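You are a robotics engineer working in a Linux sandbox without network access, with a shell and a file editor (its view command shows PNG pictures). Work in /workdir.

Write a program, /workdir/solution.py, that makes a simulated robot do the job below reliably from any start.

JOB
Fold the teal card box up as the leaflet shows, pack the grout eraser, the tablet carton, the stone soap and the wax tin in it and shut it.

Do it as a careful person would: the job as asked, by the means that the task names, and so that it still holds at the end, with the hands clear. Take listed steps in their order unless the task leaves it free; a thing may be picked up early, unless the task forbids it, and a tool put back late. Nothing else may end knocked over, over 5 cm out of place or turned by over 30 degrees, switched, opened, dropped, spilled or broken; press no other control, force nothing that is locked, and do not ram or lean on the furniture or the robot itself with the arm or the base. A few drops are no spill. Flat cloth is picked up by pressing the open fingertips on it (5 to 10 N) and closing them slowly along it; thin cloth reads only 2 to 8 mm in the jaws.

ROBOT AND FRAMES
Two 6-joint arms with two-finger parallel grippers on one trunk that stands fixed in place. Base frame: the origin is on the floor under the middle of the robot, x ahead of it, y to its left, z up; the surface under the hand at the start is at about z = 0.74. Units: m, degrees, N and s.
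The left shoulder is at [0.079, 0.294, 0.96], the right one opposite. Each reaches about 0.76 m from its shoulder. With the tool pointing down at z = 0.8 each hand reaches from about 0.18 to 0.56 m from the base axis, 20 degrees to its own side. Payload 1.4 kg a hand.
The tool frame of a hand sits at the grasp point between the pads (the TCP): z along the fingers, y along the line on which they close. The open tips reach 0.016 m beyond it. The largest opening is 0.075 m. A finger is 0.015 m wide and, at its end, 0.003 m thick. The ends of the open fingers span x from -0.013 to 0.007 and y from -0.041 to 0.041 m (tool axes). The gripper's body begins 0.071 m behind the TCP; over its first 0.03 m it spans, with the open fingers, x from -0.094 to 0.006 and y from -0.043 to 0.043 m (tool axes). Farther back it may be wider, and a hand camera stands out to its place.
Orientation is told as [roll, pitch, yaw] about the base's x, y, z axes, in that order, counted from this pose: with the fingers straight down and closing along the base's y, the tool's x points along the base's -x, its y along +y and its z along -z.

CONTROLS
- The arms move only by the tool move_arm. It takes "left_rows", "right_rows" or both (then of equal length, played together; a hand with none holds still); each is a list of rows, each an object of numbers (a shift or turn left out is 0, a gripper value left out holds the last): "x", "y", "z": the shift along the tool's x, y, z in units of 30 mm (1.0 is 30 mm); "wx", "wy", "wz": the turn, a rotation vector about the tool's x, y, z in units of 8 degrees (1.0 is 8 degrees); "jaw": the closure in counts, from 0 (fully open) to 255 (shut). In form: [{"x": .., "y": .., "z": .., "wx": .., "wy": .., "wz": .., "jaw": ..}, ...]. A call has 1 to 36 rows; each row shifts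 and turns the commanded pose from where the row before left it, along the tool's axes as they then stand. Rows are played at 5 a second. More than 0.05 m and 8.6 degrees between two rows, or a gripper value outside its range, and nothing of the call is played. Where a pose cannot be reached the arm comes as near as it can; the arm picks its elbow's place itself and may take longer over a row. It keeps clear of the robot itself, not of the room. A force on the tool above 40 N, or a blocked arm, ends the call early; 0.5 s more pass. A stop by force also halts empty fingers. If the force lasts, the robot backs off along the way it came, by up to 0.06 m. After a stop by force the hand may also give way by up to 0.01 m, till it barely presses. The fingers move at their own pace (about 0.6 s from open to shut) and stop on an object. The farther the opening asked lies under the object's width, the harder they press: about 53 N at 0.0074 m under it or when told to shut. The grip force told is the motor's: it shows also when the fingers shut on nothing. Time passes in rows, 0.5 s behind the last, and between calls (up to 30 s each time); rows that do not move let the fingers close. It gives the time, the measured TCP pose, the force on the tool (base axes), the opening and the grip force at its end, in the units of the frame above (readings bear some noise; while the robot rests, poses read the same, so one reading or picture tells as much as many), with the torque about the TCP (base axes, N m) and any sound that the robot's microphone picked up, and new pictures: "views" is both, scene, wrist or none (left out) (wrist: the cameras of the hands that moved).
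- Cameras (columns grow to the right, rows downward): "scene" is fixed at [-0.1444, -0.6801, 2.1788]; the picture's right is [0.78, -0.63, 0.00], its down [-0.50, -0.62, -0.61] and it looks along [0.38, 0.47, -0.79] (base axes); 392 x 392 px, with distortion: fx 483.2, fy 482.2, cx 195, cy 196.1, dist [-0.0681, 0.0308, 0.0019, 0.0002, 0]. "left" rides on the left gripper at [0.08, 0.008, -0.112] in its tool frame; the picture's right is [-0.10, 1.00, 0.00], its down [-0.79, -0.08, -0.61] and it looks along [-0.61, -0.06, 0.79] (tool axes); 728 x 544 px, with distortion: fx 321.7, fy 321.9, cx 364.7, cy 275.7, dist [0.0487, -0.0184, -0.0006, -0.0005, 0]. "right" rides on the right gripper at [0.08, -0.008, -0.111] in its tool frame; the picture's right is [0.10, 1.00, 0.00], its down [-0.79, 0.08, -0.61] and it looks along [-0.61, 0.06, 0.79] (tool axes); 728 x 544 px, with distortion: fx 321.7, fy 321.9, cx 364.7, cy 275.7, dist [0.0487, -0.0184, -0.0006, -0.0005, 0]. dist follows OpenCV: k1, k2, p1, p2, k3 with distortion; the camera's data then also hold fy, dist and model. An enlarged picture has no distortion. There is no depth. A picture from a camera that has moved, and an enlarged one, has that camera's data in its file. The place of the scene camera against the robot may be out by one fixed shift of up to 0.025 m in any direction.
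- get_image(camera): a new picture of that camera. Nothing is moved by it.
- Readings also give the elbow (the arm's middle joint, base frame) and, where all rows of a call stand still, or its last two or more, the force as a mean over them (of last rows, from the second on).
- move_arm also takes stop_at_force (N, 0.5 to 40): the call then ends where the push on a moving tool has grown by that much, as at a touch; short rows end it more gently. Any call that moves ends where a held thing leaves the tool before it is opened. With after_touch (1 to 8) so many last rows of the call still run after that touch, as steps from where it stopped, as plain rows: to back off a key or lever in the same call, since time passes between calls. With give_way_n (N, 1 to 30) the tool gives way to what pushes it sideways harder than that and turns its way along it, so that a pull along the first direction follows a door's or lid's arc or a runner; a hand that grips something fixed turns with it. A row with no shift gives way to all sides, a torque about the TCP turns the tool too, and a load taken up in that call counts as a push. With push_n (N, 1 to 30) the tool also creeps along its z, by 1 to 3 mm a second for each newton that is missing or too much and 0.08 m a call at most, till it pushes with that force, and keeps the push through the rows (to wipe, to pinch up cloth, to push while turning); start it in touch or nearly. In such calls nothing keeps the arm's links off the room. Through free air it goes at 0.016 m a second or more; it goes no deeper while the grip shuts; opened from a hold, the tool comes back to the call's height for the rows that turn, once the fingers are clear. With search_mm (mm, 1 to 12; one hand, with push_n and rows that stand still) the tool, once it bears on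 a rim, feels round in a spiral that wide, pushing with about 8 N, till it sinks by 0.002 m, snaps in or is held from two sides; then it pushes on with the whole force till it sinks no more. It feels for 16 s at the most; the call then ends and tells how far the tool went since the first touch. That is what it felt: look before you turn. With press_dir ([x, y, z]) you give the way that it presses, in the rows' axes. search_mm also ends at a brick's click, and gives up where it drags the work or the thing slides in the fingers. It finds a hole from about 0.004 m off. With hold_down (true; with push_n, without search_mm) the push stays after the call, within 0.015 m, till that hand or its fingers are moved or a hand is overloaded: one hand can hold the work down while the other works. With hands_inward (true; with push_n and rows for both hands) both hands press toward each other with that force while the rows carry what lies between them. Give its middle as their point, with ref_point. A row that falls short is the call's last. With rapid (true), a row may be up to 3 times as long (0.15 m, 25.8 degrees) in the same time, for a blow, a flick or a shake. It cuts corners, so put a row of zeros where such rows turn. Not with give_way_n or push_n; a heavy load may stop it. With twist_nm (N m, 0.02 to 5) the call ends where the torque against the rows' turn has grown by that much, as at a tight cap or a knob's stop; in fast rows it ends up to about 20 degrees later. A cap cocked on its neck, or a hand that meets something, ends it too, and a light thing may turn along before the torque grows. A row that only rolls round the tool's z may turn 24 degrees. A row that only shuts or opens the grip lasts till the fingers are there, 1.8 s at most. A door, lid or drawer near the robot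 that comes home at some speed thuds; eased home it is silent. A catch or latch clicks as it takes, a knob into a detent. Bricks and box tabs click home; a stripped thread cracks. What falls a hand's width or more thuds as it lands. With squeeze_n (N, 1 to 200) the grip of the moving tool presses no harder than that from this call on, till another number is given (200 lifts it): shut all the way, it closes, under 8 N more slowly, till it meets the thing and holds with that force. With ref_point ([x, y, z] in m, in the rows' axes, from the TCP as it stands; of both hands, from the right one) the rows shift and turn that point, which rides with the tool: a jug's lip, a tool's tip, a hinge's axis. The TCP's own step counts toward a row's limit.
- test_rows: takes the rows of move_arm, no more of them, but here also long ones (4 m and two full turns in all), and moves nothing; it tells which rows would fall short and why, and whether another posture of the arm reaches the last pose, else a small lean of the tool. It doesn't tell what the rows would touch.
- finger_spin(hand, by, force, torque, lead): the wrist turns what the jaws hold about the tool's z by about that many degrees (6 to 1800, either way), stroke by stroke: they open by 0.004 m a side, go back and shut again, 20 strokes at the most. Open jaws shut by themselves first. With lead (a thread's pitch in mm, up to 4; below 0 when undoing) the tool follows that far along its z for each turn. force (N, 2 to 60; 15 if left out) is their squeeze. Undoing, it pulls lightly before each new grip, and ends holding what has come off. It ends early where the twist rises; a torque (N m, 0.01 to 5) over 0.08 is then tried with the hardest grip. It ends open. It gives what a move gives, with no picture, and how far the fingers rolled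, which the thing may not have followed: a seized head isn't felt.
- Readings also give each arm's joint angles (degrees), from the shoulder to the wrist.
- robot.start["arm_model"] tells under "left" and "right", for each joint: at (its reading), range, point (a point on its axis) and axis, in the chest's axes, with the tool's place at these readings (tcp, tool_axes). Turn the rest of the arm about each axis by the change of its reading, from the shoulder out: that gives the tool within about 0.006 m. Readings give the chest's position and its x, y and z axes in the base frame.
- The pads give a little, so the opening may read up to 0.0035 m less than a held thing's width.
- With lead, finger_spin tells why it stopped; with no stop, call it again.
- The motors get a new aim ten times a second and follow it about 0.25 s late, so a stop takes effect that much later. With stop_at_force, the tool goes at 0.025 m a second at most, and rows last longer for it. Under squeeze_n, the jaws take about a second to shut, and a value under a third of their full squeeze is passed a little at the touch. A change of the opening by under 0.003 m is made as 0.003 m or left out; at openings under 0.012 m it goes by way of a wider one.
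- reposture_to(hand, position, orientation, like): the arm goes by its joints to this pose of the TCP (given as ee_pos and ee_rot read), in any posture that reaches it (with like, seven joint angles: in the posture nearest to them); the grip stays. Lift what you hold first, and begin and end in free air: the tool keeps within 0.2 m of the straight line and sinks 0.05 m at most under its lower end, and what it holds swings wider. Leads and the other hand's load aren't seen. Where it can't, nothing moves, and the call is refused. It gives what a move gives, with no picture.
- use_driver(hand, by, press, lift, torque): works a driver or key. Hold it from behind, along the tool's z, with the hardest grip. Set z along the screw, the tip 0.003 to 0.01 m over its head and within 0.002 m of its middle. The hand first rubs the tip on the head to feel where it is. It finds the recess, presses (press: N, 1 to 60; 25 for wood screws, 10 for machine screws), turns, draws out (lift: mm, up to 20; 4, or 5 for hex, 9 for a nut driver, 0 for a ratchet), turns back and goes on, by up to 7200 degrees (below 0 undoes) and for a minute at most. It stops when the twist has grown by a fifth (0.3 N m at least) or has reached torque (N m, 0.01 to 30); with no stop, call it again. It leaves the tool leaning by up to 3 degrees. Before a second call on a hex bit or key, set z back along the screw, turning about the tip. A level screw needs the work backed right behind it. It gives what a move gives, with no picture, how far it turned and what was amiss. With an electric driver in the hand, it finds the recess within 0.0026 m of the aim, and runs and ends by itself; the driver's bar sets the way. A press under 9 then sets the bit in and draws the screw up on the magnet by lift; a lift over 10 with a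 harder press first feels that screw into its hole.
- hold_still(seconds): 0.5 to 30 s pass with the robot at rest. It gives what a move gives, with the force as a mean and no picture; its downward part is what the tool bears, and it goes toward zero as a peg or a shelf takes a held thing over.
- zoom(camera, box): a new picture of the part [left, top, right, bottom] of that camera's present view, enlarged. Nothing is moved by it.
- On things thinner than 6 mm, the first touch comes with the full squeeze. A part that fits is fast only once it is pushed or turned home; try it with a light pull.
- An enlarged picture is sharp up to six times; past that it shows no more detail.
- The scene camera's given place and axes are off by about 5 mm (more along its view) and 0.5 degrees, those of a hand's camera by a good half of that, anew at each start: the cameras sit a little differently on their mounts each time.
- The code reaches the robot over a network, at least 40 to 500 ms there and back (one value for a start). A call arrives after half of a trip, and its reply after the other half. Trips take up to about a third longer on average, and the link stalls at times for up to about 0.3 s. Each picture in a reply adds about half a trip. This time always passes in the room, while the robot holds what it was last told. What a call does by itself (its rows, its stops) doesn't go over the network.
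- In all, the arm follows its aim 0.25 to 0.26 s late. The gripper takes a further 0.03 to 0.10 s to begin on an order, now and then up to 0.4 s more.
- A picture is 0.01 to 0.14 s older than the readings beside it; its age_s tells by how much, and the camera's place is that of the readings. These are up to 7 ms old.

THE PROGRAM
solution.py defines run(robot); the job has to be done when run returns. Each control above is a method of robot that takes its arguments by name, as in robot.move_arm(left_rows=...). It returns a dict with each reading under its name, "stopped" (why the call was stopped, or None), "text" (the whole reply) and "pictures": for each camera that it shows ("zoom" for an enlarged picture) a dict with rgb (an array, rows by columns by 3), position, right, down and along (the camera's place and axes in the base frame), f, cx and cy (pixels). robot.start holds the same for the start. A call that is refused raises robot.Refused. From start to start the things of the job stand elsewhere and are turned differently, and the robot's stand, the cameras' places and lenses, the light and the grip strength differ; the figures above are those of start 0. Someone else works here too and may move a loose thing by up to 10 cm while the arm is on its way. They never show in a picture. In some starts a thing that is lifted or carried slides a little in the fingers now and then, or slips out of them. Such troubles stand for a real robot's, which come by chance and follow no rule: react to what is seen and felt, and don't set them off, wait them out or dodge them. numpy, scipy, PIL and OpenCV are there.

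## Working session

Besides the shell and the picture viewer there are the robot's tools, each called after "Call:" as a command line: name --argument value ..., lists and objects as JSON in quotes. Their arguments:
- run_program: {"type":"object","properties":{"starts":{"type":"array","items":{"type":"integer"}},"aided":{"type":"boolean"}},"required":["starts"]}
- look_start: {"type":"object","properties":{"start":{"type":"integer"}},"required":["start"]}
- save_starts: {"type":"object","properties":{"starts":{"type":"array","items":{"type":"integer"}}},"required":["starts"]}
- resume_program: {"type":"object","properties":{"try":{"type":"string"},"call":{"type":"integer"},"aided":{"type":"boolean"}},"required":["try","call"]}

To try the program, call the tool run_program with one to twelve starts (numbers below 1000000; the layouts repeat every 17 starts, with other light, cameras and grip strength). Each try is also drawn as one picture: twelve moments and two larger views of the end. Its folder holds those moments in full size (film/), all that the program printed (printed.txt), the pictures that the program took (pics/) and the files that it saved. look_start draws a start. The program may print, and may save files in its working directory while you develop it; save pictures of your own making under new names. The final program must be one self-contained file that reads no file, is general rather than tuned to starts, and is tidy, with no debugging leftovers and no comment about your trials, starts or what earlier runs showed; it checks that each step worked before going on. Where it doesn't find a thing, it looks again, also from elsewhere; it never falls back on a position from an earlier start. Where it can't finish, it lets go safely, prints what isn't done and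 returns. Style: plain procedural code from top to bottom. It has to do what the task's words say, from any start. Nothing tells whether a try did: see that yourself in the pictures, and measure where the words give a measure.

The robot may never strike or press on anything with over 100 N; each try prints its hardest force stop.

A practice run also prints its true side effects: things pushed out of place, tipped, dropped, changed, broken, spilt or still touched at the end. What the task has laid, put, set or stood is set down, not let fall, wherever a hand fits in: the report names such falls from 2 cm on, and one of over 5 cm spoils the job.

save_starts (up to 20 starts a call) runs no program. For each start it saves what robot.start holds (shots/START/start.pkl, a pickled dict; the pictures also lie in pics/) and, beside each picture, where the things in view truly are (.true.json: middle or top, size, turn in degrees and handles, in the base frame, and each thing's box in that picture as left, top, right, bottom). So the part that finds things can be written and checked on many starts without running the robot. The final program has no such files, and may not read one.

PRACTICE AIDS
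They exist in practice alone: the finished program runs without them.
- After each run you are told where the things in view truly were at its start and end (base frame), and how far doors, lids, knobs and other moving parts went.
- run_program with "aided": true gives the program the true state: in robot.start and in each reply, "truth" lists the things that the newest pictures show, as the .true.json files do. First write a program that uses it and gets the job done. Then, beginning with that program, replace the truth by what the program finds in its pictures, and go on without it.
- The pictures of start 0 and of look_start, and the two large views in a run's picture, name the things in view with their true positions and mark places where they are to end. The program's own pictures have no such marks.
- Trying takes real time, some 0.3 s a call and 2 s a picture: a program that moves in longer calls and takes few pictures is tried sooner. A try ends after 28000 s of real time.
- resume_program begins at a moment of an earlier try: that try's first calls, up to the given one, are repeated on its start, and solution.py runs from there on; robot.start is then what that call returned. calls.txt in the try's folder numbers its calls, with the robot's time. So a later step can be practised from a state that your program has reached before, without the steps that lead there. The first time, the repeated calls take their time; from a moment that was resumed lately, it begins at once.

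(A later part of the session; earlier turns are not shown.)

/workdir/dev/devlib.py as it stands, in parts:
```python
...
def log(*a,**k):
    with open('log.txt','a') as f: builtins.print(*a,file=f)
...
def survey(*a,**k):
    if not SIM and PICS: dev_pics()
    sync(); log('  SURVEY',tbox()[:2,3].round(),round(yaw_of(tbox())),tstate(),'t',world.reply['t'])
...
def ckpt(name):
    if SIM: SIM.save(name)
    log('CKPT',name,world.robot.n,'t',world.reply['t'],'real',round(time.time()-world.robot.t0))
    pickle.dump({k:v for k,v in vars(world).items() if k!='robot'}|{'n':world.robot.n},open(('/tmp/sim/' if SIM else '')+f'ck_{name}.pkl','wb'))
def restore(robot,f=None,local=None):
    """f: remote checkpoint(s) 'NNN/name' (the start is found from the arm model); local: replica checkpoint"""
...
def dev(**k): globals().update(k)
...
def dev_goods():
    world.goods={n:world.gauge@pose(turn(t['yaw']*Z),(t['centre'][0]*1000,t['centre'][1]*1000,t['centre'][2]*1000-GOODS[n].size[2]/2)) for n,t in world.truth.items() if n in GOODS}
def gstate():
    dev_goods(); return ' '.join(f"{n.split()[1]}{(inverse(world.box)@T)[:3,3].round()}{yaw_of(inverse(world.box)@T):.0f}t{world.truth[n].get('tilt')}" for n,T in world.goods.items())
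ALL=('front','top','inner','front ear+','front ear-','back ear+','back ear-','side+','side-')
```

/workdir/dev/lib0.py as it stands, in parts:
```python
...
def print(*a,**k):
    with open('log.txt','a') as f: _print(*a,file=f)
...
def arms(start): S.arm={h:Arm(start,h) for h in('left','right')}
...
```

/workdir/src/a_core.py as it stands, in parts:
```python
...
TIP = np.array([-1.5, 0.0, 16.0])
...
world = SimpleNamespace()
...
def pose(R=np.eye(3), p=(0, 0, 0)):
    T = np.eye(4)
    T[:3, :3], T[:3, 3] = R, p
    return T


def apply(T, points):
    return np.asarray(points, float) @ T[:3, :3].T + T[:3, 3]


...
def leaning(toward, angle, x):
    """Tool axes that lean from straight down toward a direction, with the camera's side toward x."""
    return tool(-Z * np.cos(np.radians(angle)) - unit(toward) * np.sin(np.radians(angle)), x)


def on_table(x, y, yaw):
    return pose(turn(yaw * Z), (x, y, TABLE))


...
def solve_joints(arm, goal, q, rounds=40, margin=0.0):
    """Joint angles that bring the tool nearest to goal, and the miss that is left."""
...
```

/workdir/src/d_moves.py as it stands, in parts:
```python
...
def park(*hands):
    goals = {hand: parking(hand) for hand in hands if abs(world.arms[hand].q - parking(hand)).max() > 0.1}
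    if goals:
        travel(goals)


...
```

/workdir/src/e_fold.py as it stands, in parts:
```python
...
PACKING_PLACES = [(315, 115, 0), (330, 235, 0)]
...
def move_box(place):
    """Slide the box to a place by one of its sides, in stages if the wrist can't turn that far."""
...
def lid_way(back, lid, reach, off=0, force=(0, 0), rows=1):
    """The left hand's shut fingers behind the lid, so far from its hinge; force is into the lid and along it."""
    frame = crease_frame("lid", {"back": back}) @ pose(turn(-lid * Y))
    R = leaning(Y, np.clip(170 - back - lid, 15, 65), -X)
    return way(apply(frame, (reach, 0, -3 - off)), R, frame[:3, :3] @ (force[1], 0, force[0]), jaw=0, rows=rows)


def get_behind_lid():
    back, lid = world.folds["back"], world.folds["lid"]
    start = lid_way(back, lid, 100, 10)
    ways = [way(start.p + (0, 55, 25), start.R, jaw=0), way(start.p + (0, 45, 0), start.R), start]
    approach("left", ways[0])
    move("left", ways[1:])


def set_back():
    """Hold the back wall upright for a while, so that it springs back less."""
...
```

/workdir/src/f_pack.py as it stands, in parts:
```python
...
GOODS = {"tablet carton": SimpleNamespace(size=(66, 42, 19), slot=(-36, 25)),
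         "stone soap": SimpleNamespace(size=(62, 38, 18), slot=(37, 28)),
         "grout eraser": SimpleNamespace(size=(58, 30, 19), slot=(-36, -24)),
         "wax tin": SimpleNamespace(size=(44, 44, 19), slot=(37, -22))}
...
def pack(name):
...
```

```bash
cd /workdir; cat src/f_pack.py dev/devlib.py dev/k4.py dev/mk.sh
```

```text
# ---------------------------------------------------------------- packing

GOODS = {"tablet carton": SimpleNamespace(size=(66, 42, 19), slot=(-36, 25)),
         "stone soap": SimpleNamespace(size=(62, 38, 18), slot=(37, 28)),
         "grout eraser": SimpleNamespace(size=(58, 30, 19), slot=(-36, -24)),
         "wax tin": SimpleNamespace(size=(44, 44, 19), slot=(37, -22))}


def grips(hand, frame, yaws, pitch):
    """The most upright tool axes, with this pitch, for a grip across the y axis of a thing that lies at frame."""
    for tilt, yaw in product((0, 4, -4, 8, -8), yaws):
        R = turn(yaw * Z) @ turn(tilt * X) @ leaning(X, pitch, X)
        q = joints_for(hand, way((0, 0, 5), R), frame, margin=4)
        if q is not None and joints_for(hand, way((0, 0, 65), R), frame, q) is not None:
            return R, abs(tilt)
    return None


def plan_packing(name, lying, box):
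    """A hand, and tool axes for taking a thing and for setting it down, that tilt it as little as may be."""
    slot, round_one, plans = box @ pose(p=(*GOODS[name].slot, CARD)), name == "wax tin", []
    for hand in ("right", "left"):
        pitches = (0, 7, 14, 21, 28)
        takes = {p: grips(hand, lying, range(0, 360, 30 if round_one else 180), p) for p in pitches}
        puts = {p: grips(hand, slot, (0, 180, 30, -30, 150, 210)[:6 if round_one else 2], p) for p in pitches}
        for a, b in product(pitches, pitches):
            if takes[a] and puts[b] and abs(a - b) < 10:
                plans.append((abs(a - b) + 0.1 * a + takes[a][1] + puts[b][1], hand, takes[a][0], puts[b][0]))
        if plans:
            return min(plans, key=lambda plan: plan[0])[1:]
    return None


def pack(name):
    lying, width = world.goods[name], GOODS[name].size[1]
    plan = plan_packing(name, lying, world.box)
    if plan is None:
        raise Trouble(f"the {name} is out of reach")
    hand, pick, put = plan
    park(OTHER[hand])
    frame = inverse(world.box) @ lying
    approach(hand, placed(frame, [way(65 * Z, pick, jaw=min(width + 24, 75))])[0])
    move(hand, placed(frame, [way(28 * Z, pick)]))
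    settle(hand)
    move(hand, placed(frame, [way(6 * Z, pick, step=10), way(6 * Z, pick, jaw=0, rows=5)]), squeeze_n=25)
    move(hand, placed(frame, [way(65 * Z, pick)]))
    if abs(world.reply[hand + "_opening"] * 1000 - width + 1.5) > 5:
        raise Trouble(f"the {name} isn't in the fingers")
    slot = vec(*GOODS[name].slot, CARD)
    approach(hand, way(slot + 65 * Z, put))
    move(hand, [way(slot + 32 * Z, put)])
    settle(hand)
    move(hand, [way(slot + 6 * Z, put, step=10), way(slot + 6 * Z, put, jaw=width + 7, rows=3), way(slot + 75 * Z, put)],
         squeeze_n=200)
# ---- dev helpers
import pickle, time, builtins
np.set_printoptions(precision=1,suppress=True,linewidth=220)
SIM=None
import faulthandler
def watchdog(s): faulthandler.dump_traceback_later(s,exit=True,file=open('watchdog.txt','w'))
def snap(tag='',**k):
    if SIM: SIM.snap(tag,**k)
def log(*a,**k):
    with open('log.txt','a') as f: builtins.print(*a,file=f)
LIMIT=1500
class Wrap:
    def __init__(s,robot,n=0): s._r=robot; s.n=n; s.start=robot.start; s.Refused=robot.Refused; s.t0=time.time(); watchdog(200)
    def __getattr__(s,name):
        f=getattr(s._r,name)
        def g(**kw):
            watchdog(420); r=f(**kw); s.n+=1; watchdog(200)
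            if time.time()-s.t0>LIMIT: raise SystemExit('real time limit')
            x=[l for l in r.get('text','').split('\n') if l and not l.startswith(('t:','left_','right_','chest','left joints allow','right joints allow','truth','stops so far'))]
            if x and name!='get_image': log('   TEXT',' / '.join(x)[:420])
            for t in r.get('truth',[]): world.truth[t['name'].replace('teal card box ','')]=t|{'n':s.n}
            return r
        return g
SHORT={'left side':'side-','right side':'side+','left front ear':'front ear-','right front ear':'front ear+','left back ear':'back ear-','right back ear':'back ear+','front wall':'front','wall top':'top','inner wall':'inner','back wall':'back','lid':'lid'}
def tname(n):
    if n in SHORT: return SHORT[n]
    if 'wing' in n: return 'wing-' if 'left' in n else 'wing+'
    return 'flap' if 'flap' in n else n
def tfolds(): return {tname(n):t['now'] for n,t in world.truth.items() if 'now' in t}
def tbox():
    b=world.truth['teal card box']; return pose(turn([0,0,b['yaw']]),[b['centre'][0]*1000,b['centre'][1]*1000,740])
def tstate():
    b=world.truth['teal card box']; d=inverse(world.box)@world.gauge@tbox() if hasattr(world,'gauge') else np.eye(4)
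    return f"box {d[0,3]:.0f},{d[1,3]:.0f},{turn_of(d[:3,:3])[2]:.0f} z{b['centre'][2]*1000-741:.0f} t{b['tilt']} "+' '.join(f"{tname(n).replace('front ear','fe').replace('back ear','be')}:{t['now']:.0f}{'' if t['n']==world.robot.n else '?'}" for n,t in sorted(world.truth.items()) if 'now' in t and abs(t['now'])>1.5 and not(tname(n) in HIDE and abs(t['now']-91)<6))
def sync(): world.box=world.gauge@tbox(); world.folds=dict.fromkeys(PANELS,0.)|tfolds()
def survey(*a,**k):
    if not SIM and PICS: dev_pics()
    sync(); log('  SURVEY',tbox()[:2,3].round(),round(yaw_of(tbox())),tstate(),'t',world.reply['t'])
PICS=False; HIDE=()
def dev_begin(robot):
    world.truth={t['name'].replace('teal card box ',''):t|{'n':0} for t in robot.start.get('truth',[])}; begin(Wrap(robot))
def ckpt(name):
    if SIM: SIM.save(name)
    log('CKPT',name,world.robot.n,'t',world.reply['t'],'real',round(time.time()-world.robot.t0))
    pickle.dump({k:v for k,v in vars(world).items() if k!='robot'}|{'n':world.robot.n},open(('/tmp/sim/' if SIM else '')+f'ck_{name}.pkl','wb'))
def restore(robot,f=None,local=None):
    """f: remote checkpoint(s) 'NNN/name' (the start is found from the arm model); local: replica checkpoint"""
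    if SIM and not local or not SIM and not f:
        dev_begin(robot); which(); world.box=tbox(); world.gauge=np.eye(4)
        if SIM: park('left','right')
        else: dev_calibrate(); ckpt('cal')
        return
    if SIM: SIM.load(local); d=pickle.load(open(f'/tmp/sim/ck_{local}.pkl','rb'))
    else:
        import glob
        C=[pickle.load(open(p,'rb')) for g in f.split() for p in glob.glob('/workdir/runs/%s*/ck_%s.pkl'%tuple(g.split('/')))]
        d=min(C,key=lambda d:sum(np.abs(np.array(d['reply'][h+'_ee_pos'])-robot.start[h+'_ee_pos']).sum() for h in HANDS)+abs(d['reply']['t']-robot.start['t'])/100)
    world.robot=Wrap(robot,d.pop('n')); vars(world).update(d)
_move=move; SPLIT=False; VIEW=None; QUIET=False
def move(h,ways,**kw):
    import sys
    fr=sys._getframe(1); tag=fr.f_code.co_name
    k=SPLIT if SPLIT and len(ways)>1 else len(ways)
    for i in range(0,len(ways),k):
        part=ways[i:i+k]; w=part[-1]
        try: _move(h,part,**kw)
        finally:
            p,R=in_box(h,w.at); s=f"{h[0]} {w.p.round()} e{(p-w.p).round()} r{turn_of(R@w.R.T).round()} F{(world.box[:3,:3].T@world.reply[h+'_force']).round()} w{world.reply[h+'_opening']*1000:.0f} g{world.reply[h+'_gripper_force']:.0f}".replace('. ',' ').replace('.]',']').replace('-0','0')
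            if QUIET and SIM: SIM.quiet()
            if not QUIET: log(world.robot.n,tag,' '.join(s.split()).replace('[ ','['),'|',tstate(),'|',SIM.touch(True) if SIM else '')
            if VIEW is not None: snap(f'{world.robot.n} {tag}',**VIEW)
def dev(**k): globals().update(k)
def pic(*cams):
    for c in cams: world.reply=world.reply|world.robot.get_image(camera=c)
def dev_calibrate(n=7):
    world.box=tbox(); rng=np.random.default_rng(1); S=[]; world.ks=[]
    for h in HANDS:
        park(OTHER[h]); a=world.arms[h]; Q=[]
        for _ in range(600):
            if len(Q)==n: break
            R=turn([*rng.uniform(-45,45,2),0])@tool(-Z,-heading(-110+220*len(Q)/(n-1)+rng.uniform(-20,20)+30*(h=='right'))); al=R@a.seat[:3,2]
            if al[2]>-0.6: continue
            p=apply(world.box,[rng.uniform(-60,60),rng.uniform(-60,130),0])-al*rng.uniform(200,330)-R@a.seat[:3,3]
            q0=Q[-1] if Q else a.q; q,e=solve_joints(a,pose(R,p),a.zero,60,0.1)
            if e>0.1 or not ELBOW[0]<q[2]<ELBOW[1]: continue
            H=np.vstack([apply(chain(a,q0+(q-q0)*s)[0],HULL) for s in np.linspace(0,1,10)[1:]])
            if H[:,2].min()>790 and H[:,0].max()<590 and H[:,0].min()>150: Q.append(q)
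        for q in Q:
            play({h:[(x,np.zeros(6),0) for x in [*joint_run(a.q,q),q]]},rapid=True,views='wrist'); s=take_shot(h)
            view,W,k=fit_blank(s,inverse(shot_pose(s))@world.box); world.ks.append(int(k))
            if k>80: S.append((s,view,W))
    r=calibrate(S); log('cal res',world.ks,r.std(0),abs(r).max(1)); world.gauge=world.box@inverse(tbox()); log('gauge',turn_of(world.gauge[:3,:3]),world.box[:3,3]-tbox()[:3,3])
    park('right')
def gf(h): return f"g{world.reply[h+'_gripper_force']:.0f} o{world.reply[h+'_opening']*1000:.1f}"
LAY=[(411,209),(420,203),(368,155),(356,309),(412,160),(415,184),(367,-4),(403,191),(413,131),(437,148),(511,164),(435,204),(414,162),(477,55),(358,127),(504,168),(440,210)]
def which():
    if not hasattr(world,'layout'): world.layout=int(np.linalg.norm(np.array(LAY)-tbox()[:2,3],axis=1).argmin())
    return world.layout
def safe(f,*a,**k):
    try: f(*a,**k); return True
    except (Trouble,world.robot.Refused) as e:
        log('TROUBLE',f.__name__,a,e)
        for h in HANDS:
            rebase(h)
            if tool_pose(h)[2,3]<800:
                p,R=aimed(h); move(h,[way(p,R,jaw=75,rows=3),way(p+Z*70,R)],squeeze_n=200)
def dev_goods():
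    world.goods={n:world.gauge@pose(turn(t['yaw']*Z),(t['centre'][0]*1000,t['centre'][1]*1000,t['centre'][2]*1000-GOODS[n].size[2]/2)) for n,t in world.truth.items() if n in GOODS}
def gstate():
    dev_goods(); return ' '.join(f"{n.split()[1]}{(inverse(world.box)@T)[:3,3].round()}{yaw_of(inverse(world.box)@T):.0f}t{world.truth[n].get('tilt')}" for n,T in world.goods.items())
ALL=('front','top','inner','front ear+','front ear-','back ear+','back ear-','side+','side-')
def run(robot):
    restore(robot,local='flap'); dev(QUIET=1,HIDE=ALL)
    move_box(PACKING_PLACES[0]); survey()
    dev(QUIET=0,SPLIT=1,VIEW=dict(eye=(1,.1,.4),at=(0,40,70),span=450))
    set_back(); park('left'); survey(); ckpt('set'); dev(QUIET=0,SPLIT=0,VIEW=None)
    for n in GOODS:
        dev_goods(); pack(n); survey(); log(gstate())
    ckpt('packed')
#!/bin/bash
cd /workdir; cat src/[a-y]_*.py dev/devlib.py "$@" > solution.py; python3 -m py_compile solution.py
```

```bash
cd /workdir; cat dev/sim.py; cat dev/logs.sh; cat dev/k3.py dev/k2.py dev/k1.py; ls runs | tail -5; ls /tmp/sim
```

```text
"""My own rough model of the robot and the box, for designing moves: python3 dev/sim.py START [x y yaw] [hinge=angle ...]"""
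import sys,os,pickle,runpy,json,glob,time,numpy as np,mujoco,cv2
from scipy.spatial.transform import Rotation as Rot
OUT=os.environ.get('OUT','/tmp/sim'); os.makedirs(OUT,exist_ok=True); os.chdir(OUT); open('log.txt','w')
G=runpy.run_path(os.environ.get('SOL','/workdir/solution.py'))['run'].__globals__; g=type('g',(),G); W=G['world']
P=G['PANELS']; HANDS=G['HANDS']; chain=G['chain']; sag=G['sag']; pose=G['pose']; turn=G['turn']
LONG={'side-':'left side','side+':'right side','front ear-':'left front ear','front ear+':'right front ear','back ear-':'left back ear','back ear+':'right back ear','front':'front wall','top':'wall top','inner':'inner wall','back':'back wall','lid':'lid','flap':'lid flap','wing-':'left lid wing','wing+':'right lid wing'}
LEN={'side':127,'front ear':40,'back ear':40,'front':175,'top':168,'inner':167,'back':173,'lid':165,'flap':154,'wing':110}
f=lambda v,s=1e-3:' '.join(f'{x*s:.6g}' for x in np.ravel(v))
quat=lambda R:f(Rot.from_matrix(R).as_quat()[[3,0,1,2]],1)
def build(st,things,box,err):
    assets=[]; act=[]; eq=[]
    def mesh(n,V,rgba,extra=''):
        assets.append(f'<mesh name="{n}" vertex="{f(V)}"/>'); return f'<geom name="{n}" type="mesh" mesh="{n}" rgba="{rgba}" {extra}/>'
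    def bx(n,lo,hi,rgba,extra=''): lo,hi=np.array(lo,float),np.array(hi,float); return f'<geom name="{n}" type="box" pos="{f((lo+hi)/2)}" size="{f((hi-lo)/2)}" rgba="{rgba}" {extra}/>'
    arms={}; s=''
    for k,h in enumerate(HANDS):
        a=arms[h]=G['make_arm'](st,h); a.seat=np.eye(4); G['set_errors'](a,G['USUAL_ERRORS']+err[k]); prev=np.zeros(3); c=f'contype="{2<<k}" conaffinity="{1|(4>>k)}"'; dark='.25 .25 .28 1' if k==0 else '.35 .25 .25 1'
        for i in range(6):
            kp=G['STIFFNESS'][i]/1000
            s+=f'<body pos="{f(a.points[i]-prev)}" gravcomp="1"><inertial pos="0 0 0" mass="{[.2,.3,1.2,.8,.3,.3][i]}" diaginertia="1e-3 1e-3 1e-3"/><joint name="{h}{i}" axis="{f(a.axes[i],1)}" damping="{[5,5,5,1.2,1.2,1][i]}" armature="{[.03,.03,.03,.005,.005,.005][i]}" frictionloss="{kp*G["FRICTION_LAG"][i]*1.1}" solreffriction="0.004 1" solimpfriction=".99 .99 .001"/>'
            if 0<i<5: s+=f'<geom name="{h[0]}.link{i}" type="capsule" fromto="0 0 0 {f(a.points[i+1]-a.points[i])}" size=".03" rgba=".8 .8 .8 1" {c}/>'
            act.append(f'<position joint="{h}{i}" kp="{kp}"/>'); prev=a.points[i]
        s+=f'<body name="{h}" pos="{f(a.home[:3,3]-prev)}" quat="{quat(a.home[:3,:3])}" gravcomp="1"><inertial pos="-.04 0 -.1" mass=".5" diaginertia="1e-3 1e-3 1e-3"/>'
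        s+=bx(h[0]+'.body',(-96,-43,-100),(6,43,-68),dark,c)+bx(h[0]+'.cam',(62,-24,-135),(105,24,-98),dark,c)+bx(h[0]+'.arm',(0,-15,-125),(70,15,-108),dark,c)+f'<geom name="{h[0]}.motor" type="cylinder" fromto="-.0445 0 -.1 -.0445 0 -.15" size=".03" rgba="{dark}" {c}/>'
        for sg in (1,-1):
            n=h[0]+'.f'+'+-'[sg<0]; sec=lambda z,x0,x1,t:[(x,sg*y,z) for x in (x0,x1) for y in (0,t)]
            s+=f'<body gravcomp="1"><inertial pos="0 0 0" mass=".08" diaginertia="1e-4 1e-4 1e-4"/><joint name="{n}" type="slide" axis="0 {sg} 0" damping="30" armature=".5" frictionloss="1" range="0 .0375"/>'
            s+=mesh(n,sec(16,-7,4,2.2)+sec(-9,-29.5,4,7),dark,c+f' friction="{os.environ.get("PAD",.9)}" priority="1"')+mesh(n+'2',sec(-9,-29.5,4,7)+sec(-54,-70,6,26)+sec(-68,-80,6,26),dark,c+' friction=".6" priority="1"')+'</body>'
        act.append(f'<position joint="{h[0]}.f+" kp="28800" forcerange="-106 106"/>'); eq.append(f'<joint joint1="{h[0]}.f+" joint2="{h[0]}.f-" solref=".004 1" solimp=".999 .999 .001"/>')
        s+='</body>'*7
    def panel(n,org):
        p=P[n]; o=np.zeros(3) if p.point is None else p.point; V=p.outline.copy(); col='.1 .6 .6 1' if n.rstrip('+-') in('floor','front','side','back','lid') else '.15 .75 .55 1'
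        if n=='inner': V=V[[4,5,6,7]]
        if n=='floor': V=V*(0.985,0.98)
        area=cv2.contourArea(V.astype('float32')); m=area*0.55e-6*5
        t=f'<body name="{n}" pos="{f(o-org)}" gravcomp="0.8">' if p.parent else f'<body name="floor" pos="{f(box[:3,3])}" quat="{quat(box[:3,:3])}" gravcomp="0.8"><freejoint name="floor"/>'
        if p.parent: t+=f'<joint name="{n}" axis="{f(p.axis,1)}" stiffness="{LEN[n.rstrip("+-")]*0.047*57.3e-3}" damping=".004" armature="5e-5" range="-30 175"/>'
        t+=mesh(n,[np.r_[v,z]-o for v in V for z in (0,2.8)],col,f'mass="{m}"')
        return t+''.join(panel(c,o) for c in P if P[c].parent==n)+'</body>'
    s+=panel('floor',np.zeros(3))
    for t in things:
        if 'yaw' not in t or 'centre' not in t: continue
        n=t['name']; R=turn([0,0,t['yaw']]); z=np.array(t['size'])*1000; c=np.array(t['centre'])*1000
        if 'tray' in n:
            s+=f'<body name="{n}" pos="{f((c[0],c[1],740))}" quat="{quat(R)}">'+bx('tray',(-85,-110,0),(85,110,4),'.5 .5 .5 1')+''.join(bx(f'tray{i}',lo+(0,),hi+(12,),'.5 .5 .5 1') for i,(lo,hi) in enumerate([((-85,-110),(-82,110)),((82,-110),(85,110)),((-85,-110),(85,-107)),((-85,107),(85,110))]))+'</body>'
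        elif 'teal' not in n:
            s+=f'<body name="{n}" pos="{f((c[0],c[1],744.05+z[2]/2))}" quat="{quat(R)}"><freejoint/><geom name="{n}" mass=".04" rgba=".7 .4 .2 1" '+(f'type="cylinder" size="{f(z[1:]/2)}"' if 'tin' in n else f'type="box" size="{f(z/2)}"')+'/></body>'
    x=f'''<mujoco><option timestep=".002" integrator="implicitfast" cone="elliptic" impratio="10" iterations="30" tolerance="1e-6"><flag sleep="disable"/></option><default><geom friction="{os.environ.get('MU',.5)}" solref=".004 1" solimp=".98 .998 .0005"/></default><asset>{''.join(assets)}</asset><worldbody>
    <geom name="table" type="plane" pos="0 0 .74" size="2 2 .1" rgba=".8 .75 .65 1"/>{s}</worldbody><equality>{''.join(eq)}</equality><actuator>{''.join(act)}</actuator></mujoco>'''
    return mujoco.MjModel.from_xml_string(x),arms
class Robot:
    class Refused(Exception): pass
    def __init__(s,n,box=None,folds={},seed=None):
        st=s.st=pickle.load(open(f'/workdir/shots/{n}/start.pkl','rb')); s.things={t['name']:t for p in glob.glob(f'/workdir/shots/{n}/pics/*.true.json') for t in json.load(open(p))['things']}
        b=s.things['teal card box']; box=box or (b['centre'][0]*1000,b['centre'][1]*1000,b['yaw'])
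        err=np.zeros((2,17)) if seed is None else np.random.default_rng(seed).normal(size=(2,17))*np.r_[.1,.06,.08,.3,.3,.5,np.zeros(11)]
        s.m,s.arms=build(st,s.things.values(),pose(turn([0,0,box[2]]),(*box[:2],740)),err); m=s.m; d=s.d=mujoco.MjData(m); s.S=S=type(W)()
        s.hq=np.array([m.joint(n).qposadr[0] for n in LONG]); s.k0=m.jnt_stiffness.copy(); S.rest=np.array([folds.get(n,0.) for n in LONG],float); d.qpos[s.hq]=np.radians(S.rest); S.latched=False
        s.jq={h:m.joint(h+'0').qposadr[0]+np.arange(6) for h in HANDS}; s.ja={h:7*k+np.arange(6) for k,h in enumerate(HANDS)}; S.cmd={}; S.q={}; S.jaw={h:75. for h in HANDS}; S.sq={h:53 for h in HANDS}
        for h in HANDS:
            a=s.arms[h]; q=S.q[h]=np.radians(st[h+'_joint angles'])[[0,1,3,4,5,6]]; d.qpos[s.jq[h]]=d.ctrl[s.ja[h]]=q+sag(a,q)-a.zero; S.cmd[h]=chain(a.told,q)[0]
            d.joint(h[0]+'.f+').qpos=d.joint(h[0]+'.f-').qpos=d.ctrl[s.ja[h][0]+6]=.0375
        s.snd=[]; s.seen={}; s.film=[]; s.run(.3); s.start=s.reply(None)|{k:st[k] for k in('arm_model','chest axes','chest position','pictures')}
    def save(s,n): pickle.dump((s.d.qpos.copy(),s.d.qvel.copy(),s.d.ctrl.copy(),s.d.time,vars(s.S)),open(f'/tmp/sim/state_{n}.pkl','wb'))
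    def load(s,n): s.d.qpos[:],s.d.qvel[:],s.d.ctrl[:],s.d.time,v=pickle.load(open(f'/tmp/sim/state_{n}.pkl','rb')); vars(s.S).update(v); s.run(.04)
    def q(s,h): a=s.arms[h]; q=s.d.qpos[s.jq[h]]+a.zero; return q-sag(a,q)
    def wrench(s,h):
        T,p,ax=chain(s.arms[h],s.d.qpos[s.jq[h]]+s.arms[h].zero); J=np.hstack([np.cross(ax,T[:3,3]-p),ax]); tau=-G['STIFFNESS']*(s.d.ctrl[s.ja[h]]-s.d.qpos[s.jq[h]])+np.array([5,5,5,1.2,1.2,1])*1000*s.d.qvel[s.jq[h]]
        return np.r_[np.linalg.lstsq(J[:,:3],tau,rcond=1e-3)[0],0,0,0]
    def run(s,T,goal={}):
        m,d,S=s.m,s.d,s.S; n=max(1,round(T/.02)); c0=d.ctrl.copy()
        for i in range(n):
            for h in HANDS:
                if h in goal: d.ctrl[s.ja[h]]=c0[s.ja[h]]+(goal[h]-c0[s.ja[h]])*(i+1)/n
                j=s.ja[h][0]+6; d.ctrl[j]+=np.clip((S.jaw[h] if S.jaw[h]>.1 else -8)/2000-d.ctrl[j],-.00125,.00125); m.actuator_forcerange[j,0]=-2*S.sq[h]
            th=np.degrees(d.qpos[s.hq]); e=np.maximum(25,.5*abs(th)); S.rest=np.clip(S.rest,th-e,th+e); S.rest+=np.where(th-S.rest>15,np.maximum(.6*th-S.rest,0),0)*.02/9
            m.qpos_spring[s.hq]=np.radians(S.rest); i_=list(LONG).index('inner'); m.jnt_stiffness[:]=s.k0
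            tip=G['apply'](G['panel_poses'](dict(zip(LONG,th)))['inner'],(0,-164.6,1.4))
            if not S.latched and tip[1]<-58.5 and tip[2]<2.5 and th[i_]>45: S.latched=True; s.snd.append('click')
            if S.latched:
                for k in('front','top','inner'): m.jnt_stiffness[m.joint(k).id]=8; m.qpos_spring[m.joint(k).qposadr[0]]=np.pi/2
            mujoco.mj_step(m,d,10)
            for k,v in s.contacts().items(): s.seen[k]=max(v,s.seen.get(k,0))
    def contacts(s):
        o={}; d=s.d; F=d.efc_force; ad=d.contact.efc_address
        for (a,b),e in zip(d.contact.geom,ad):
            if e>=0 and F[e]>0.1: k=(a,b); o[k]=o.get(k,0)+F[e]
        return o
    def touch(s,ever=False):
        o=s.seen if ever else s.contacts(); N=lambda i:s.m.geom(i).name.replace('front ear','fe').replace('back ear','be').rstrip('2'); D={}
        for (a,b),v in o.items():
            if v>.6 and not(N(a) in('top','inner') and '.' not in N(b) and N(b)[:2] in('fe','si')) and N(b)!='tray' and not('table' in N(a) and '.' not in N(b)): k=N(a)+'/'+N(b); D[k]=max(v,D.get(k,0))
        r=' '.join(f'{k}:{v:.0f}' for k,v in D.items()); s.seen={}; r+=''.join(f' {k}{v:.0f}' for k,v in s.flag.items())+(f' hh{s.hh:.0f}' if s.hh<60 else ''); s.hh=999; s.flag={}; return r
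    def reply(s,stop):
        r={'stopped':stop,'text':'\n'.join([stop or '']+s.snd),'t':round(s.d.time,1),'pictures':{}}; s.snd=[]; T=[]
        for h in HANDS:
            q=s.q(h); X=chain(s.arms[h].told,q)[0]; w=s.wrench(h)
            r|={h+'_ee_pos':X[:3,3]/1000,h+'_ee_rot':Rot.from_matrix(X[:3,:3]@np.diag([-1,1,-1])).as_euler('xyz',degrees=True),h+'_joint angles':np.insert(np.degrees(q),2,0),h+'_opening':2*s.d.joint(h[0]+'.f+').qpos[0],h+'_gripper_force':abs(s.d.actuator_force[s.ja[h][0]+6])/2,h+'_force':w[:3],h+'_moment':w[3:]}
        for n,t in s.things.items():
            if n=='teal card box' or 'teal' not in n and 'yaw' in t and 'centre' in t:
                b=s.d.body('floor' if 'teal' in n else n); R=b.xmat.reshape(3,3); T.append(t|{'centre':b.xpos+(0,0,.001*('teal' in n)),'yaw':np.degrees(np.arctan2(R[1,0],R[0,0])),'tilt':round(np.degrees(np.arccos(min(1,R[2,2]))))})
        r['truth']=T+[{'name':'teal card box '+LONG[n],'now':np.degrees(s.d.qpos[j])} for n,j in zip(LONG,s.hq)]; return r
    def move_arm(s,left_rows=(),right_rows=(),squeeze_n=None,**kw):
        S=s.S; rows={'left':left_rows,'right':right_rows}; stop=None; s.run(.2)
        for i in range(max(map(len,rows.values()))):
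            goal={}
            for h,R in rows.items():
                if not R: continue
                r=R[i]; a=s.arms[h]; S.cmd[h]=S.cmd[h]@pose(turn([8*r.get(k,0) for k in('wx','wy','wz')]),[30*r.get(k,0) for k in 'xyz'])
                q,e=G['solve_joints'](a.told,S.cmd[h],S.q[h]); S.q[h]=q; goal[h]=q+sag(a,s.q(h))-a.zero
                if e>3: stop='out of reach'
                if 'jaw' in r: S.jaw[h]=75*(1-r['jaw']/255)
                if squeeze_n: S.sq[h]=min(53,squeeze_n)
            s.run(.2,goal); s.watch()
            if any(np.linalg.norm(s.wrench(h)[:3])>40 for h in goal): stop='force'
            if stop:
                for h in HANDS: q=S.q[h]=s.q(h); S.cmd[h]=chain(s.arms[h].told,q)[0]; s.d.ctrl[s.ja[h]]=s.d.qpos[s.jq[h]]
                break
        s.run(.5); return s.reply(stop)
    def watch(s):
        m,d=s.m,s.d; GG=[[i for i in range(m.ngeom) if m.geom(i).name.startswith(h[0]+'.')] for h in HANDS]
        if np.linalg.norm(d.body('left').xpos-d.body('right').xpos)<.4:
            s.hh=min(s.hh,1000*min(mujoco.mj_geomDistance(m,d,a,b,.1,None) or 1 for a in GG[0] for b in GG[1]))
        for h in HANDS:
            b=d.body(h); T=pose(b.xmat.reshape(3,3),b.xpos*1000); mo,ca=G['apply'](T,[(-44.5,0,-125),(100,0,-112)])
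            if mo[0]<230 and abs(mo[1])<460: s.flag[h[0]+'MOTOR']=min(s.flag.get(h[0]+'MOTOR',999),mo[0])
            if np.hypot(ca[0]-60,abs(ca[1])-300)<85 or ca[0]<160 and ca[2]<875: s.flag[h[0]+'CAM']=ca[0]
    hh=999; flag={}
    def quiet(s):
        if s.flag or s.hh<40: G['log']('   NEAR',s.flag,round(s.hh))
        s.touch(True)
    def hold_still(s,seconds): s.run(seconds); return s.reply(None)
    def get_image(s,camera): return {}
    def view(s,eye=(1,-.8,.7),at=(0,0,30),span=380,size=(400,300)):
        b=s.d.body('floor'); R=turn([0,0,np.degrees(np.arctan2(b.xmat[3],b.xmat[0]))]); z=-R@G['unit'](eye); x=G['unit'](np.cross(z,[0,0,1])); y=np.cross(z,x); o=b.xpos+R@at/1000-z*1.2; w,h=size
        u,v=np.meshgrid(np.arange(w)-w/2,np.arange(h)-h/2); V=z+(u[...,None]*x+v[...,None]*y)*span/1200/w; N=w*h; gid=np.zeros(N,'i4'); dist=np.zeros(N); nr=np.zeros(3*N)
        mujoco.mj_multiRay(s.m,s.d,o,V.ravel(),None,1,-1,gid,dist,nr,N,5.); sh=.55+.45*abs(nr.reshape(-1,3)@G['unit'](-z*.5+x*.4+(0,0,.8)))
        im=(s.m.geom_rgba[gid,:3]*sh[:,None]*255).reshape(h,w,3); e=gid.reshape(h,w); im[1:,1:][(e[1:,1:]!=e[:-1,1:])|(e[1:,1:]!=e[1:,:-1])]*=.6; return im.astype('uint8')
    def snap(s,tag='',**k):
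        im=s.view(**k); cv2.putText(im,tag,(4,14),0,.5,(0,0,0),1); s.film.append(im)
    def reel(s):
        F=s.film; c=min(4,len(F)); F=F+[F[0]*0]*(-len(F)%c); cv2.imwrite('/workdir/dev/o.png',np.vstack([np.hstack(F[i:i+c]) for i in range(0,len(F),c)])[...,::-1])
if __name__=='__main__':
    A=sys.argv[2:]; kv=dict((a.split('=')[0].replace('fe','front ear').replace('be','back ear'),float(a.split('=')[1])) for a in A if '=' in a); box=[float(a) for a in A if '=' not in a]; seed=kv.pop('seed',None)
    r=Robot(int(sys.argv[1]),box,kv,seed and int(seed)); G['SIM']=r; t0=time.time()
    try: G['run'](r)
    finally:
        if r.film: r.reel()
        print(open('log.txt').read(),f'sim {r.d.time:.0f} s real {time.time()-t0:.0f} s')
#!/bin/bash
# logs.sh RUN [grep pattern] [width]
date; for R in /workdir/runs/$1*; do echo "== $(basename $R)"; grep -E "${2:-.}" $R/log.txt | cut -c1-${3:-170}; grep -A12 Traceback $R/printed.txt | tail -4; done
def run(robot):
    restore(robot,local='bears'); dev(QUIET=1,HIDE=('front','top','inner','front ear+','front ear-','back ear+','back ear-','side+','side-'))
    raise_back(); survey(); ckpt('back'); park('right')
    take_side('left','side-',0); carry('left',LID_PLACE); let_go('left'); survey()
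    dev(QUIET=0,SPLIT=7,VIEW=dict(eye=(-1,.4,.5),at=(0,100,70),span=450))
    for n in ('wing-','wing+'):
        bend('left',n,156,20,offset=-10,depth=19); survey()
    ckpt('wings'); dev(QUIET=1,SPLIT=0)
    take_side('left','side-',0); carry('left',PACKING_PLACE); let_go('left'); survey(); ckpt('w2')
    dev(QUIET=0,SPLIT=7)
    bend('left','flap',156,20,pitch=15,offset=18,depth=19,stiffness=7); survey(); ckpt('flap')
def run(robot):
    restore(robot,local='ears'); park('right'); dev(QUIET=1)
    start_front(); carry('left',FRONT_PLACE); let_go('left'); survey(); ckpt('started')
    dev(QUIET=0,SPLIT=1,VIEW=dict(eye=(1,-.3,.35),at=(0,-40,50),span=330))
    lock_front(); survey(); ckpt('front')
def run(robot):
    restore(robot); survey()
    for name in ('side+','side-'):
        pry('left',name,45); survey()
        fold_side('left',name); survey()
    ckpt('sides')
    take_side('left','side+',0); carry('left',EARS_PLACE); let_go('left'); survey(); ckpt('s2')
033_start13
033_start3
033_start7
033_start8
034_start9
ck_a.pkl
ck_b.pkl
ck_back.pkl
ck_bears.pkl
ck_ears.pkl
ck_flap.pkl
ck_front.pkl
ck_s2.pkl
ck_sides.pkl
ck_slid.pkl
ck_started.pkl
ck_w2.pkl
ck_wing.pkl
ck_wings.pkl
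log.txt
state_a.pkl
state_b.pkl
state_back.pkl
state_bears.pkl
state_ears.pkl
state_flap.pkl
state_front.pkl
state_s2.pkl
state_sides.pkl
state_slid.pkl
state_started.pkl
state_w2.pkl
state_wing.pkl
state_wings.pkl
watchdog.txt
```

```bash
cd /workdir; cat > dev/k4.py <<'E'
def run(robot):
    restore(robot,local='flap'); dev(QUIET=1,HIDE=ALL)
    move_box(PACKING_PLACES[0]); park('left'); survey()
    dev(QUIET=0,SPLIT=1,VIEW=dict(eye=(1,.1,.4),at=(0,40,70),span=450))
    set_back(); park('left'); survey(); ckpt('set'); dev(QUIET=0,SPLIT=0,VIEW=None)
    for n in GOODS:
        dev_goods(); pack(n); survey(); log(gstate())
    ckpt('packed')
E
dev/mk.sh dev/k4.py; timeout 500 python3 dev/sim.py 1 335 340 -82 2>&1 | cut -c1-230
```

```text
  SURVEY [316. 116.] 0 box 0,0,0 z-0 t0 back:35 wing-:91 flap:93 wing+:91 t 395.1
143 hold_floor r [0 -10 10] e[-3 -1 -3] r[0 1 0] F[0 0 2] w-3 g38 | box -0,0,-0 z-0 t0 back:35 wing-:91 flap:93 wing+:91 | 
144 hold_floor r [0 -10 3] e[-4 -1 2] r[0 1 0] F[-1 -1 19] w-3 g38 | box -0,0,0 z-0 t0 back:35 wing-:91 flap:93 wing+:91 | r.f-/floor:13
 sim 401 s real 2 s
Traceback (most recent call last):
  File "/workdir/dev/sim.py", line 147, in <module>
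    try: G['run'](r)
         ~~~~~~~~^^^
  File "/workdir/solution.py", line 1069, in run
    set_back(); park('left'); survey(); ckpt('set'); dev(QUIET=0,SPLIT=0,VIEW=None)
    ~~~~~~~~^^
  File "/workdir/solution.py", line 874, in set_back
    get_behind_lid()
    ~~~~~~~~~~~~~~^^
  File "/workdir/solution.py", line 867, in get_behind_lid
    approach("left", ways[0])
    ~~~~~~~~^^^^^^^^^^^^^^^^^
  File "/workdir/solution.py", line 577, in approach
    raise Trouble(f"the {hand} hand can't reach")
<run_path>.Trouble: the left hand can't reach
```

```bash
cd /workdir; cat dev/reach.py; cat > /tmp/r1.py <<'E'
exec(open('/workdir/dev/reach.py').read())
for place in [(315,115,0),(330,235,0),(315,115,-10),(340,115,0),(315,115,10)]:
  world.box=on_table(*place)
  for lean in (65,55,45):
    for xx in (-X,X):
      s=lid_way(35,0,100,10); R=leaning(Y,lean,xx); a=world.arms['left']
      out=[]
      for d in ((0,55,25),(0,45,0),(0,0,0)):
        p=apply(world.box,s.p+d); RR=world.box[:3,:3]@R
        q,m=solve_joints(a,pose(RR,p-RR@TIP),a.zero,80,0.03); out.append(f"{m:.0f}")
      print(place,lean,xx[0],out,np.degrees(q).round())
print(np.degrees(a.limits).round())
E
python3 /tmp/r1.py
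```

```text
import runpy,pickle,numpy as np
G=runpy.run_path('/workdir/solution.py')['run'].__globals__; globals().update({k:v for k,v in G.items() if k[0]!='_'})
class R: start=pickle.load(open('/workdir/shots/6/start.pkl','rb'))
begin(R)
def ok(h,box,ws,margin=3):
    a=world.arms[h]; q=a.zero; Q=[]
    for w in ws:
        Rr=box[:3,:3]@w.R; q,e=solve_joints(a,pose(Rr,apply(box,w.p)-Rr@w.at),q,60,np.radians(margin)); Q.append(np.degrees(q))
        if e>0.5 or not np.radians(22)<q[2]<np.radians(150): return None
    return np.array(Q)
def B(x,y,yaw): return pose(turn(Z*yaw),(x,y,740))
def J(h,box,w):
    a=world.arms[h]; L=a.limits.copy(); a.limits=np.radians([[-170,170],[-88,118],[2,175],[-170,170],[-30,210],[-270,270]]); R=box[:3,:3]@w.R
    q,e=solve_joints(a,pose(R,apply(box,w.p)-R@w.at),a.zero,100); a.limits=L; T=chain(a,q)[0]
    return ' '.join(f'{x:4.0f}'+('!' if not l[0]+.05<np.radians(x)<l[1]-.05 else ' ') for x,l in zip(np.degrees(q),L))+f' e{e:.0f} mot{apply(T,(-44.5,0,-125))[0]:.0f} cam{apply(T,(100,0,-112)).round()}'
(315, 115, 0) 65 -1.0 ['25', '0', '0'] [-30.  52.  99.  76.  39. -54.]
(315, 115, 0) 65 1.0 ['450', '453', '434'] [ -34.   25.  127.   79.   42. -116.]
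(315, 115, 0) 55 -1.0 ['0', '0', '0'] [-28.  43. 106.  66.  44. -42.]
(315, 115, 0) 55 1.0 ['424', '419', '393'] [ -31.   16.  133.   67.   46. -116.]
(315, 115, 0) 45 -1.0 ['0', '0', '0'] [-25.  35. 111.  57.  50. -33.]
(315, 115, 0) 45 1.0 ['392', '386', '356'] [ -27.    9.  138.   58.   51. -116.]
(330, 235, 0) 65 -1.0 ['280', '270', '116'] [-43.  72.  56.  86.  49. -65.]
(330, 235, 0) 65 1.0 ['511', '478', '460'] [ -53.   52.   94.   86.   44. -116.]
(330, 235, 0) 55 -1.0 ['234', '104', '25'] [-42.  60.  73.  86.  53. -57.]
(330, 235, 0) 55 1.0 ['451', '449', '442'] [ -46.   33.  106.   86.   55. -116.]
(330, 235, 0) 45 -1.0 ['49', '12', '0'] [-39.  51.  82.  79.  57. -49.]
(330, 235, 0) 45 1.0 ['433', '433', '417'] [ -43.   24.  115.   76.   59. -116.]
(315, 115, -10) 65 -1.0 ['120', '76', '15'] [-24.  61.  80.  86.  42. -58.]
(315, 115, -10) 65 1.0 ['44', '17', '0'] [-33.  52. 103.  81.  48. 115.]
(315, 115, -10) 55 -1.0 ['32', '1', '0'] [-22.  52.  89.  77.  46. -47.]
(315, 115, -10) 55 1.0 ['8', '11', '29'] [-30.  42. 109.  72.  52. 116.]
(315, 115, -10) 45 -1.0 ['0', '0', '0'] [-19.  44.  96.  68.  52. -39.]
(315, 115, -10) 45 1.0 ['34', '38', '59'] [-28.  33. 116.  63.  56. 116.]
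(340, 115, 0) 65 -1.0 ['39', '10', '0'] [-28.  55.  92.  79.  37. -51.]
(340, 115, 0) 65 1.0 ['441', '445', '425'] [ -32.   28.  122.   79.   40. -116.]
(340, 115, 0) 55 -1.0 ['0', '0', '0'] [-26.  46.  99.  67.  43. -40.]
(340, 115, 0) 55 1.0 ['415', '410', '383'] [ -29.   20.  128.   67.   44. -116.]
(340, 115, 0) 45 -1.0 ['0', '0', '0'] [-23.  38. 105.  59.  50. -31.]
(340, 115, 0) 45 1.0 ['382', '376', '347'] [ -25.   13.  133.   57.   50. -116.]
(315, 115, 10) 65 -1.0 ['0', '0', '0'] [-37.  44. 116.  64.  36. -50.]
(315, 115, 10) 65 1.0 ['452', '450', '422'] [ -41.   16.  141.   71.   39. -116.]
(315, 115, 10) 55 -1.0 ['0', '0', '0'] [-34.  34. 122.  55.  42. -37.]
(315, 115, 10) 55 1.0 ['417', '411', '376'] [ -37.    7.  147.   60.   44. -116.]
(315, 115, 10) 45 -1.0 ['0', '0', '0'] [-30.  26. 126.  48.  49. -27.]
(315, 115, 10) 45 1.0 ['381', '374', '333'] [ -32.   -1.  151.   52.   49. -116.]
[[-148.  173.]
 [ -88.  118.]
 [   2.  175.]
 [ -88.   88.]
 [   2.  178.]
 [-118.  118.]]
```

```bash
cd /workdir; sed -i 's/np.clip(170 - back - lid, 15, 65), -X)/np.clip(170 - back - lid, 15, 48), -X)/; s/start = lid_way(back, lid, 100, 10)/start = lid_way(back, lid, 100, 14)/' src/e_fold.py; dev/mk.sh dev/k4.py; timeout 500 python3 dev/sim.py 1 335 340 -82 2>&1 | cut -c1-230
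```

```text
  SURVEY [316. 116.] 0 box 0,0,0 z-0 t0 back:35 wing-:91 flap:93 wing+:91 t 395.1
143 hold_floor r [0 -10 10] e[-3 -1 -3] r[0 1 0] F[0 0 2] w-3 g38 | box -0,0,-0 z-0 t0 back:35 wing-:91 flap:93 wing+:91 | 
144 hold_floor r [0 -10 3] e[-4 -1 2] r[0 1 0] F[-1 -1 19] w-3 g38 | box -0,0,0 z-0 t0 back:35 wing-:91 flap:93 wing+:91 | r.f-/floor:13
146 get_behind_lid l [0 241 70] e[-1 -1 -1] r[0 0 0] F[1 1 2] w-3 g38 | box -1,1,1 z-0 t0 back:35 wing-:91 flap:93 wing+:91 | r.f-/floor:10
147 get_behind_lid l [0 196 70] e[0 -1 0] r[0 0 0] F[2 0 -3] w-3 g38 | box -1,2,1 z-0 t0 back:35 wing-:91 flap:93 wing+:91 | r.f-/floor:10
148 set_back l [0 132 109] e[1 -2 2] r[-1 0 0] F[2 1 -3] w-3 g38 | box -1,2,1 z-0 t0 back:54 wing-:91 lid:13 flap:93 wing+:91 | r.f-/floor:34 l.f-/lid:3 l.f+/lid:5
149 set_back l [0 87 99] e[3 -3 4] r[-1 -1 0] F[3 2 -3] w-3 g38 | box -2,2,2 z-0 t0 back:70 wing-:91 lid:22 flap:93 wing+:91 | r.f-/floor:32 l.f+/lid:7 hh53
150 set_back l [0 57 82] e[6 -2 16] r[-3 0 2] F[2 12 11] w-3 g38 | box -2,1,1 z-0 t0 back:91 wing-:91 lid:15 flap:99 wing+:91 | l.f+/lid:20 r.f-/floor:35 r.body/flap:3 r.motor/flap:8 back/be+:1 back/be-:1 hh31
152 set_back l [0 94 93] e[1 5 -2] r[1 0 0] F[-2 3 4] w-3 g38 | box -0,-3,-0 z-0 t0 back:65 wing-:91 lid:11 flap:93 wing+:91 | l.f+/lid:17 r.motor/flap:7 r.f-/floor:36 back/be+:1 back/be-:1 hh39
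153 set_back l [0 157 90] e[0 1 0] r[0 0 0] F[-2 0 3] w-3 g38 | box -1,-2,0 z-0 t0 back:51 wing-:91 lid:3 flap:93 wing+:91 | l.f+/lid:7 r.f-/floor:38
154 lift_off r [0 -10 3] e[-2 -1 3] r[0 0 0] F[-1 -2 5] w-3 g38 | box -0,-1,1 z-0 t0 back:51 wing-:91 lid:3 flap:93 wing+:91 | r.f-/floor:11
155 lift_off r [0 -10 85] e[0 3 5] r[1 0 0] F[0 0 -1] w-3 g38 | box -0,-1,1 z-0 t0 back:51 wing-:91 lid:3 flap:93 wing+:91 | r.f-/floor:9
  SURVEY [316. 117.] 1 box 0,0,0 z-0 t0 back:51 wing-:91 lid:3 flap:93 wing+:91 t 428.5
CKPT set 156 t 428.5 real 7
158 pack r [157 -213 32] e[-2 -3 -5] r[-1 1 0] F[1 1 1] w66 g0 | box 0,0,0 z-0 t0 back:51 wing-:91 lid:3 flap:93 wing+:91 | 
160 pack r [157 -213 10] e[0 0 -1] r[0 0 0] F[1 0 2] w42 g25 | box -0,0,0 z-0 t0 back:51 wing-:91 lid:3 flap:93 wing+:91 | tablet carton/r.f+:26 tablet carton/r.f-:26
161 pack r [157 -213 69] e[1 0 2] r[0 0 0] F[-1 0 -2] w42 g25 | box -0,0,0 z-0 t0 back:51 wing-:91 lid:3 flap:93 wing+:91 | tablet carton/r.f+:25 tablet carton/r.f-:25
163 pack r [-36 25 35] e[-3 -2 -5] r[0 1 0] F[1 0 1] w42 g25 | box -0,0,0 z-0 t0 back:51 wing-:91 lid:3 flap:93 wing+:91 | tablet carton/r.f+:26 tablet carton/r.f-:26
167 pack r [-36 25 78] e[0 1 3] r[0 0 0] F[0 -1 -2] w49 g0 | box -0,0,0 z-0 t0 back:51 wing-:91 lid:3 flap:93 wing+:91 | tablet carton/r.f+:57 tablet carton/r.f-:57
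  SURVEY [316. 117.] 1 box 0,0,0 z-0 t0 back:51 wing-:91 lid:3 flap:93 wing+:91 t 445.2
eraser[ 249. -294.    4.]174t0 carton[-36.  24.   3.]180t0 soap[ 151. -285.    4.]174t0 tin[ 256. -223.    4.]84t0
169 pack r [151 -285 32] e[-2 -3 -4] r[-1 1 0] F[1 0 1] w62 g0 | box -0,0,0 z-0 t0 back:51 wing-:91 lid:3 flap:93 wing+:91 | 
171 pack r [151 -285 10] e[-1 0 0] r[0 0 0] F[1 0 2] w38 g25 | box -0,0,0 z-0 t0 back:51 wing-:91 lid:3 flap:93 wing+:91 | stone soap/r.f+:25 stone soap/r.f-:25
172 pack r [151 -285 69] e[0 1 1] r[0 0 0] F[0 0 -2] w38 g25 | box -0,0,0 z-0 t0 back:51 wing-:91 lid:3 flap:93 wing+:91 | stone soap/r.f+:25 stone soap/r.f-:25
174 pack r [37 28 35] e[-1 -2 -3] r[0 0 0] F[1 1 0] w38 g25 | box -0,0,0 z-0 t0 back:51 wing-:91 lid:3 flap:93 wing+:91 | stone soap/r.f+:25 stone soap/r.f-:25
177 pack r [37 28 78] e[0 0 0] r[0 0 0] F[-1 -1 1] w45 g0 | box -0,0,0 z-0 t0 back:51 wing-:91 lid:3 flap:93 wing+:91 | stone soap/r.f+:53 stone soap/r.f-:54 stone soap/floor:4
  SURVEY [316. 117.] 1 box 0,0,0 z-0 t0 back:51 wing-:91 lid:3 flap:93 wing+:91 t 461.6
eraser[ 249. -294.    4.]174t0 carton[-36.  24.   3.]180t0 soap[38. 27.  3.]180t0 tin[ 256. -223.    4.]84t0
179 pack r [249 -294 32] e[-3 -1 -5] r[0 1 0] F[0 0 1] w54 g0 | box 0,0,0 z-0 t0 back:51 wing-:91 lid:3 flap:93 wing+:91 | 
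181 pack r [249 -294 10] e[-1 0 -1] r[0 0 0] F[1 0 2] w30 g25 | box 0,0,0 z-0 t0 back:51 wing-:91 lid:3 flap:93 wing+:91 | grout eraser/r.f+:25 grout eraser/r.f-:25
182 pack r [249 -294 69] e[1 1 3] r[0 0 0] F[0 0 -2] w30 g25 | box 0,0,0 z-0 t0 back:51 wing-:91 lid:3 flap:93 wing+:91 | grout eraser/r.f+:25 grout eraser/r.f-:25
184 pack r [-36 -24 35] e[-2 -3 -5] r[-1 0 0] F[1 0 1] w30 g25 | box 0,0,0 z-0 t0 back:51 wing-:91 lid:3 flap:93 wing+:91 | grout eraser/r.f+:25 grout eraser/r.f-:25
188 pack r [-36 -24 78] e[0 2 3] r[0 0 0] F[0 0 -2] w37 g0 | box -0,-0,0 z-0 t0 back:51 wing-:91 lid:3 flap:93 wing+:91 | grout eraser/r.f+:53 grout eraser/r.f-:54 stone soap/floor:1 grout eraser/floor:6 rCAM149
  SURVEY [316. 117.] 1 box 0,0,0 z-0 t0 back:51 wing-:91 lid:3 flap:93 wing+:91 t 478.5
eraser[-35. -26.   3.]180t0 carton[-36.  24.   3.]180t0 soap[38. 27.  3.]180t0 tin[ 256. -223.    4.]84t0
190 pack r [256 -223 32] e[0 -3 -2] r[-1 0 0] F[0 0 1] w68 g0 | box -0,0,0 z-0 t0 back:51 wing-:91 lid:3 flap:93 wing+:91 | stone soap/floor:1
192 pack r [256 -223 10] e[-1 0 -1] r[0 0 0] F[0 0 2] w44 g25 | box -0,0,0 z-0 t0 back:51 wing-:91 lid:3 flap:93 wing+:91 | stone soap/floor:1 wax tin/r.f+:26 wax tin/r.f-:26
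193 pack r [256 -223 69] e[-1 0 -2] r[0 0 0] F[-2 -1 1] w44 g25 | box -0,0,0 z-0 t0 back:51 wing-:91 lid:3 flap:93 wing+:91 | wax tin/r.f+:25 wax tin/r.f-:25
195 pack r [37 -22 35] e[-4 -2 -6] r[0 1 0] F[1 0 1] w44 g25 | box -0,0,0 z-0 t0 back:51 wing-:91 lid:3 flap:93 wing+:91 | wax tin/r.f+:25 wax tin/r.f-:25
199 pack r [37 -22 78] e[-1 2 3] r[0 0 0] F[-1 0 -2] w51 g0 | box -0,-2,-0 z-0 t0 back:51 wing-:91 lid:3 flap:93 wing+:91 | wax tin/r.f+:53 wax tin/r.f-:53 stone soap/floor:1 r.f-/inner:3
  SURVEY [316. 115.] 0 box 0,0,0 z-0 t0 back:51 wing-:91 lid:3 flap:93 wing+:91 t 495.2
eraser[-35. -25.   3.]180t0 carton[-36.  24.   3.]180t0 soap[38. 32.  3.]177t0 tin[ 37. -21.   3.]120t0
CKPT packed 199 t 495.2 real 16
 sim 495 s real 16 s
```

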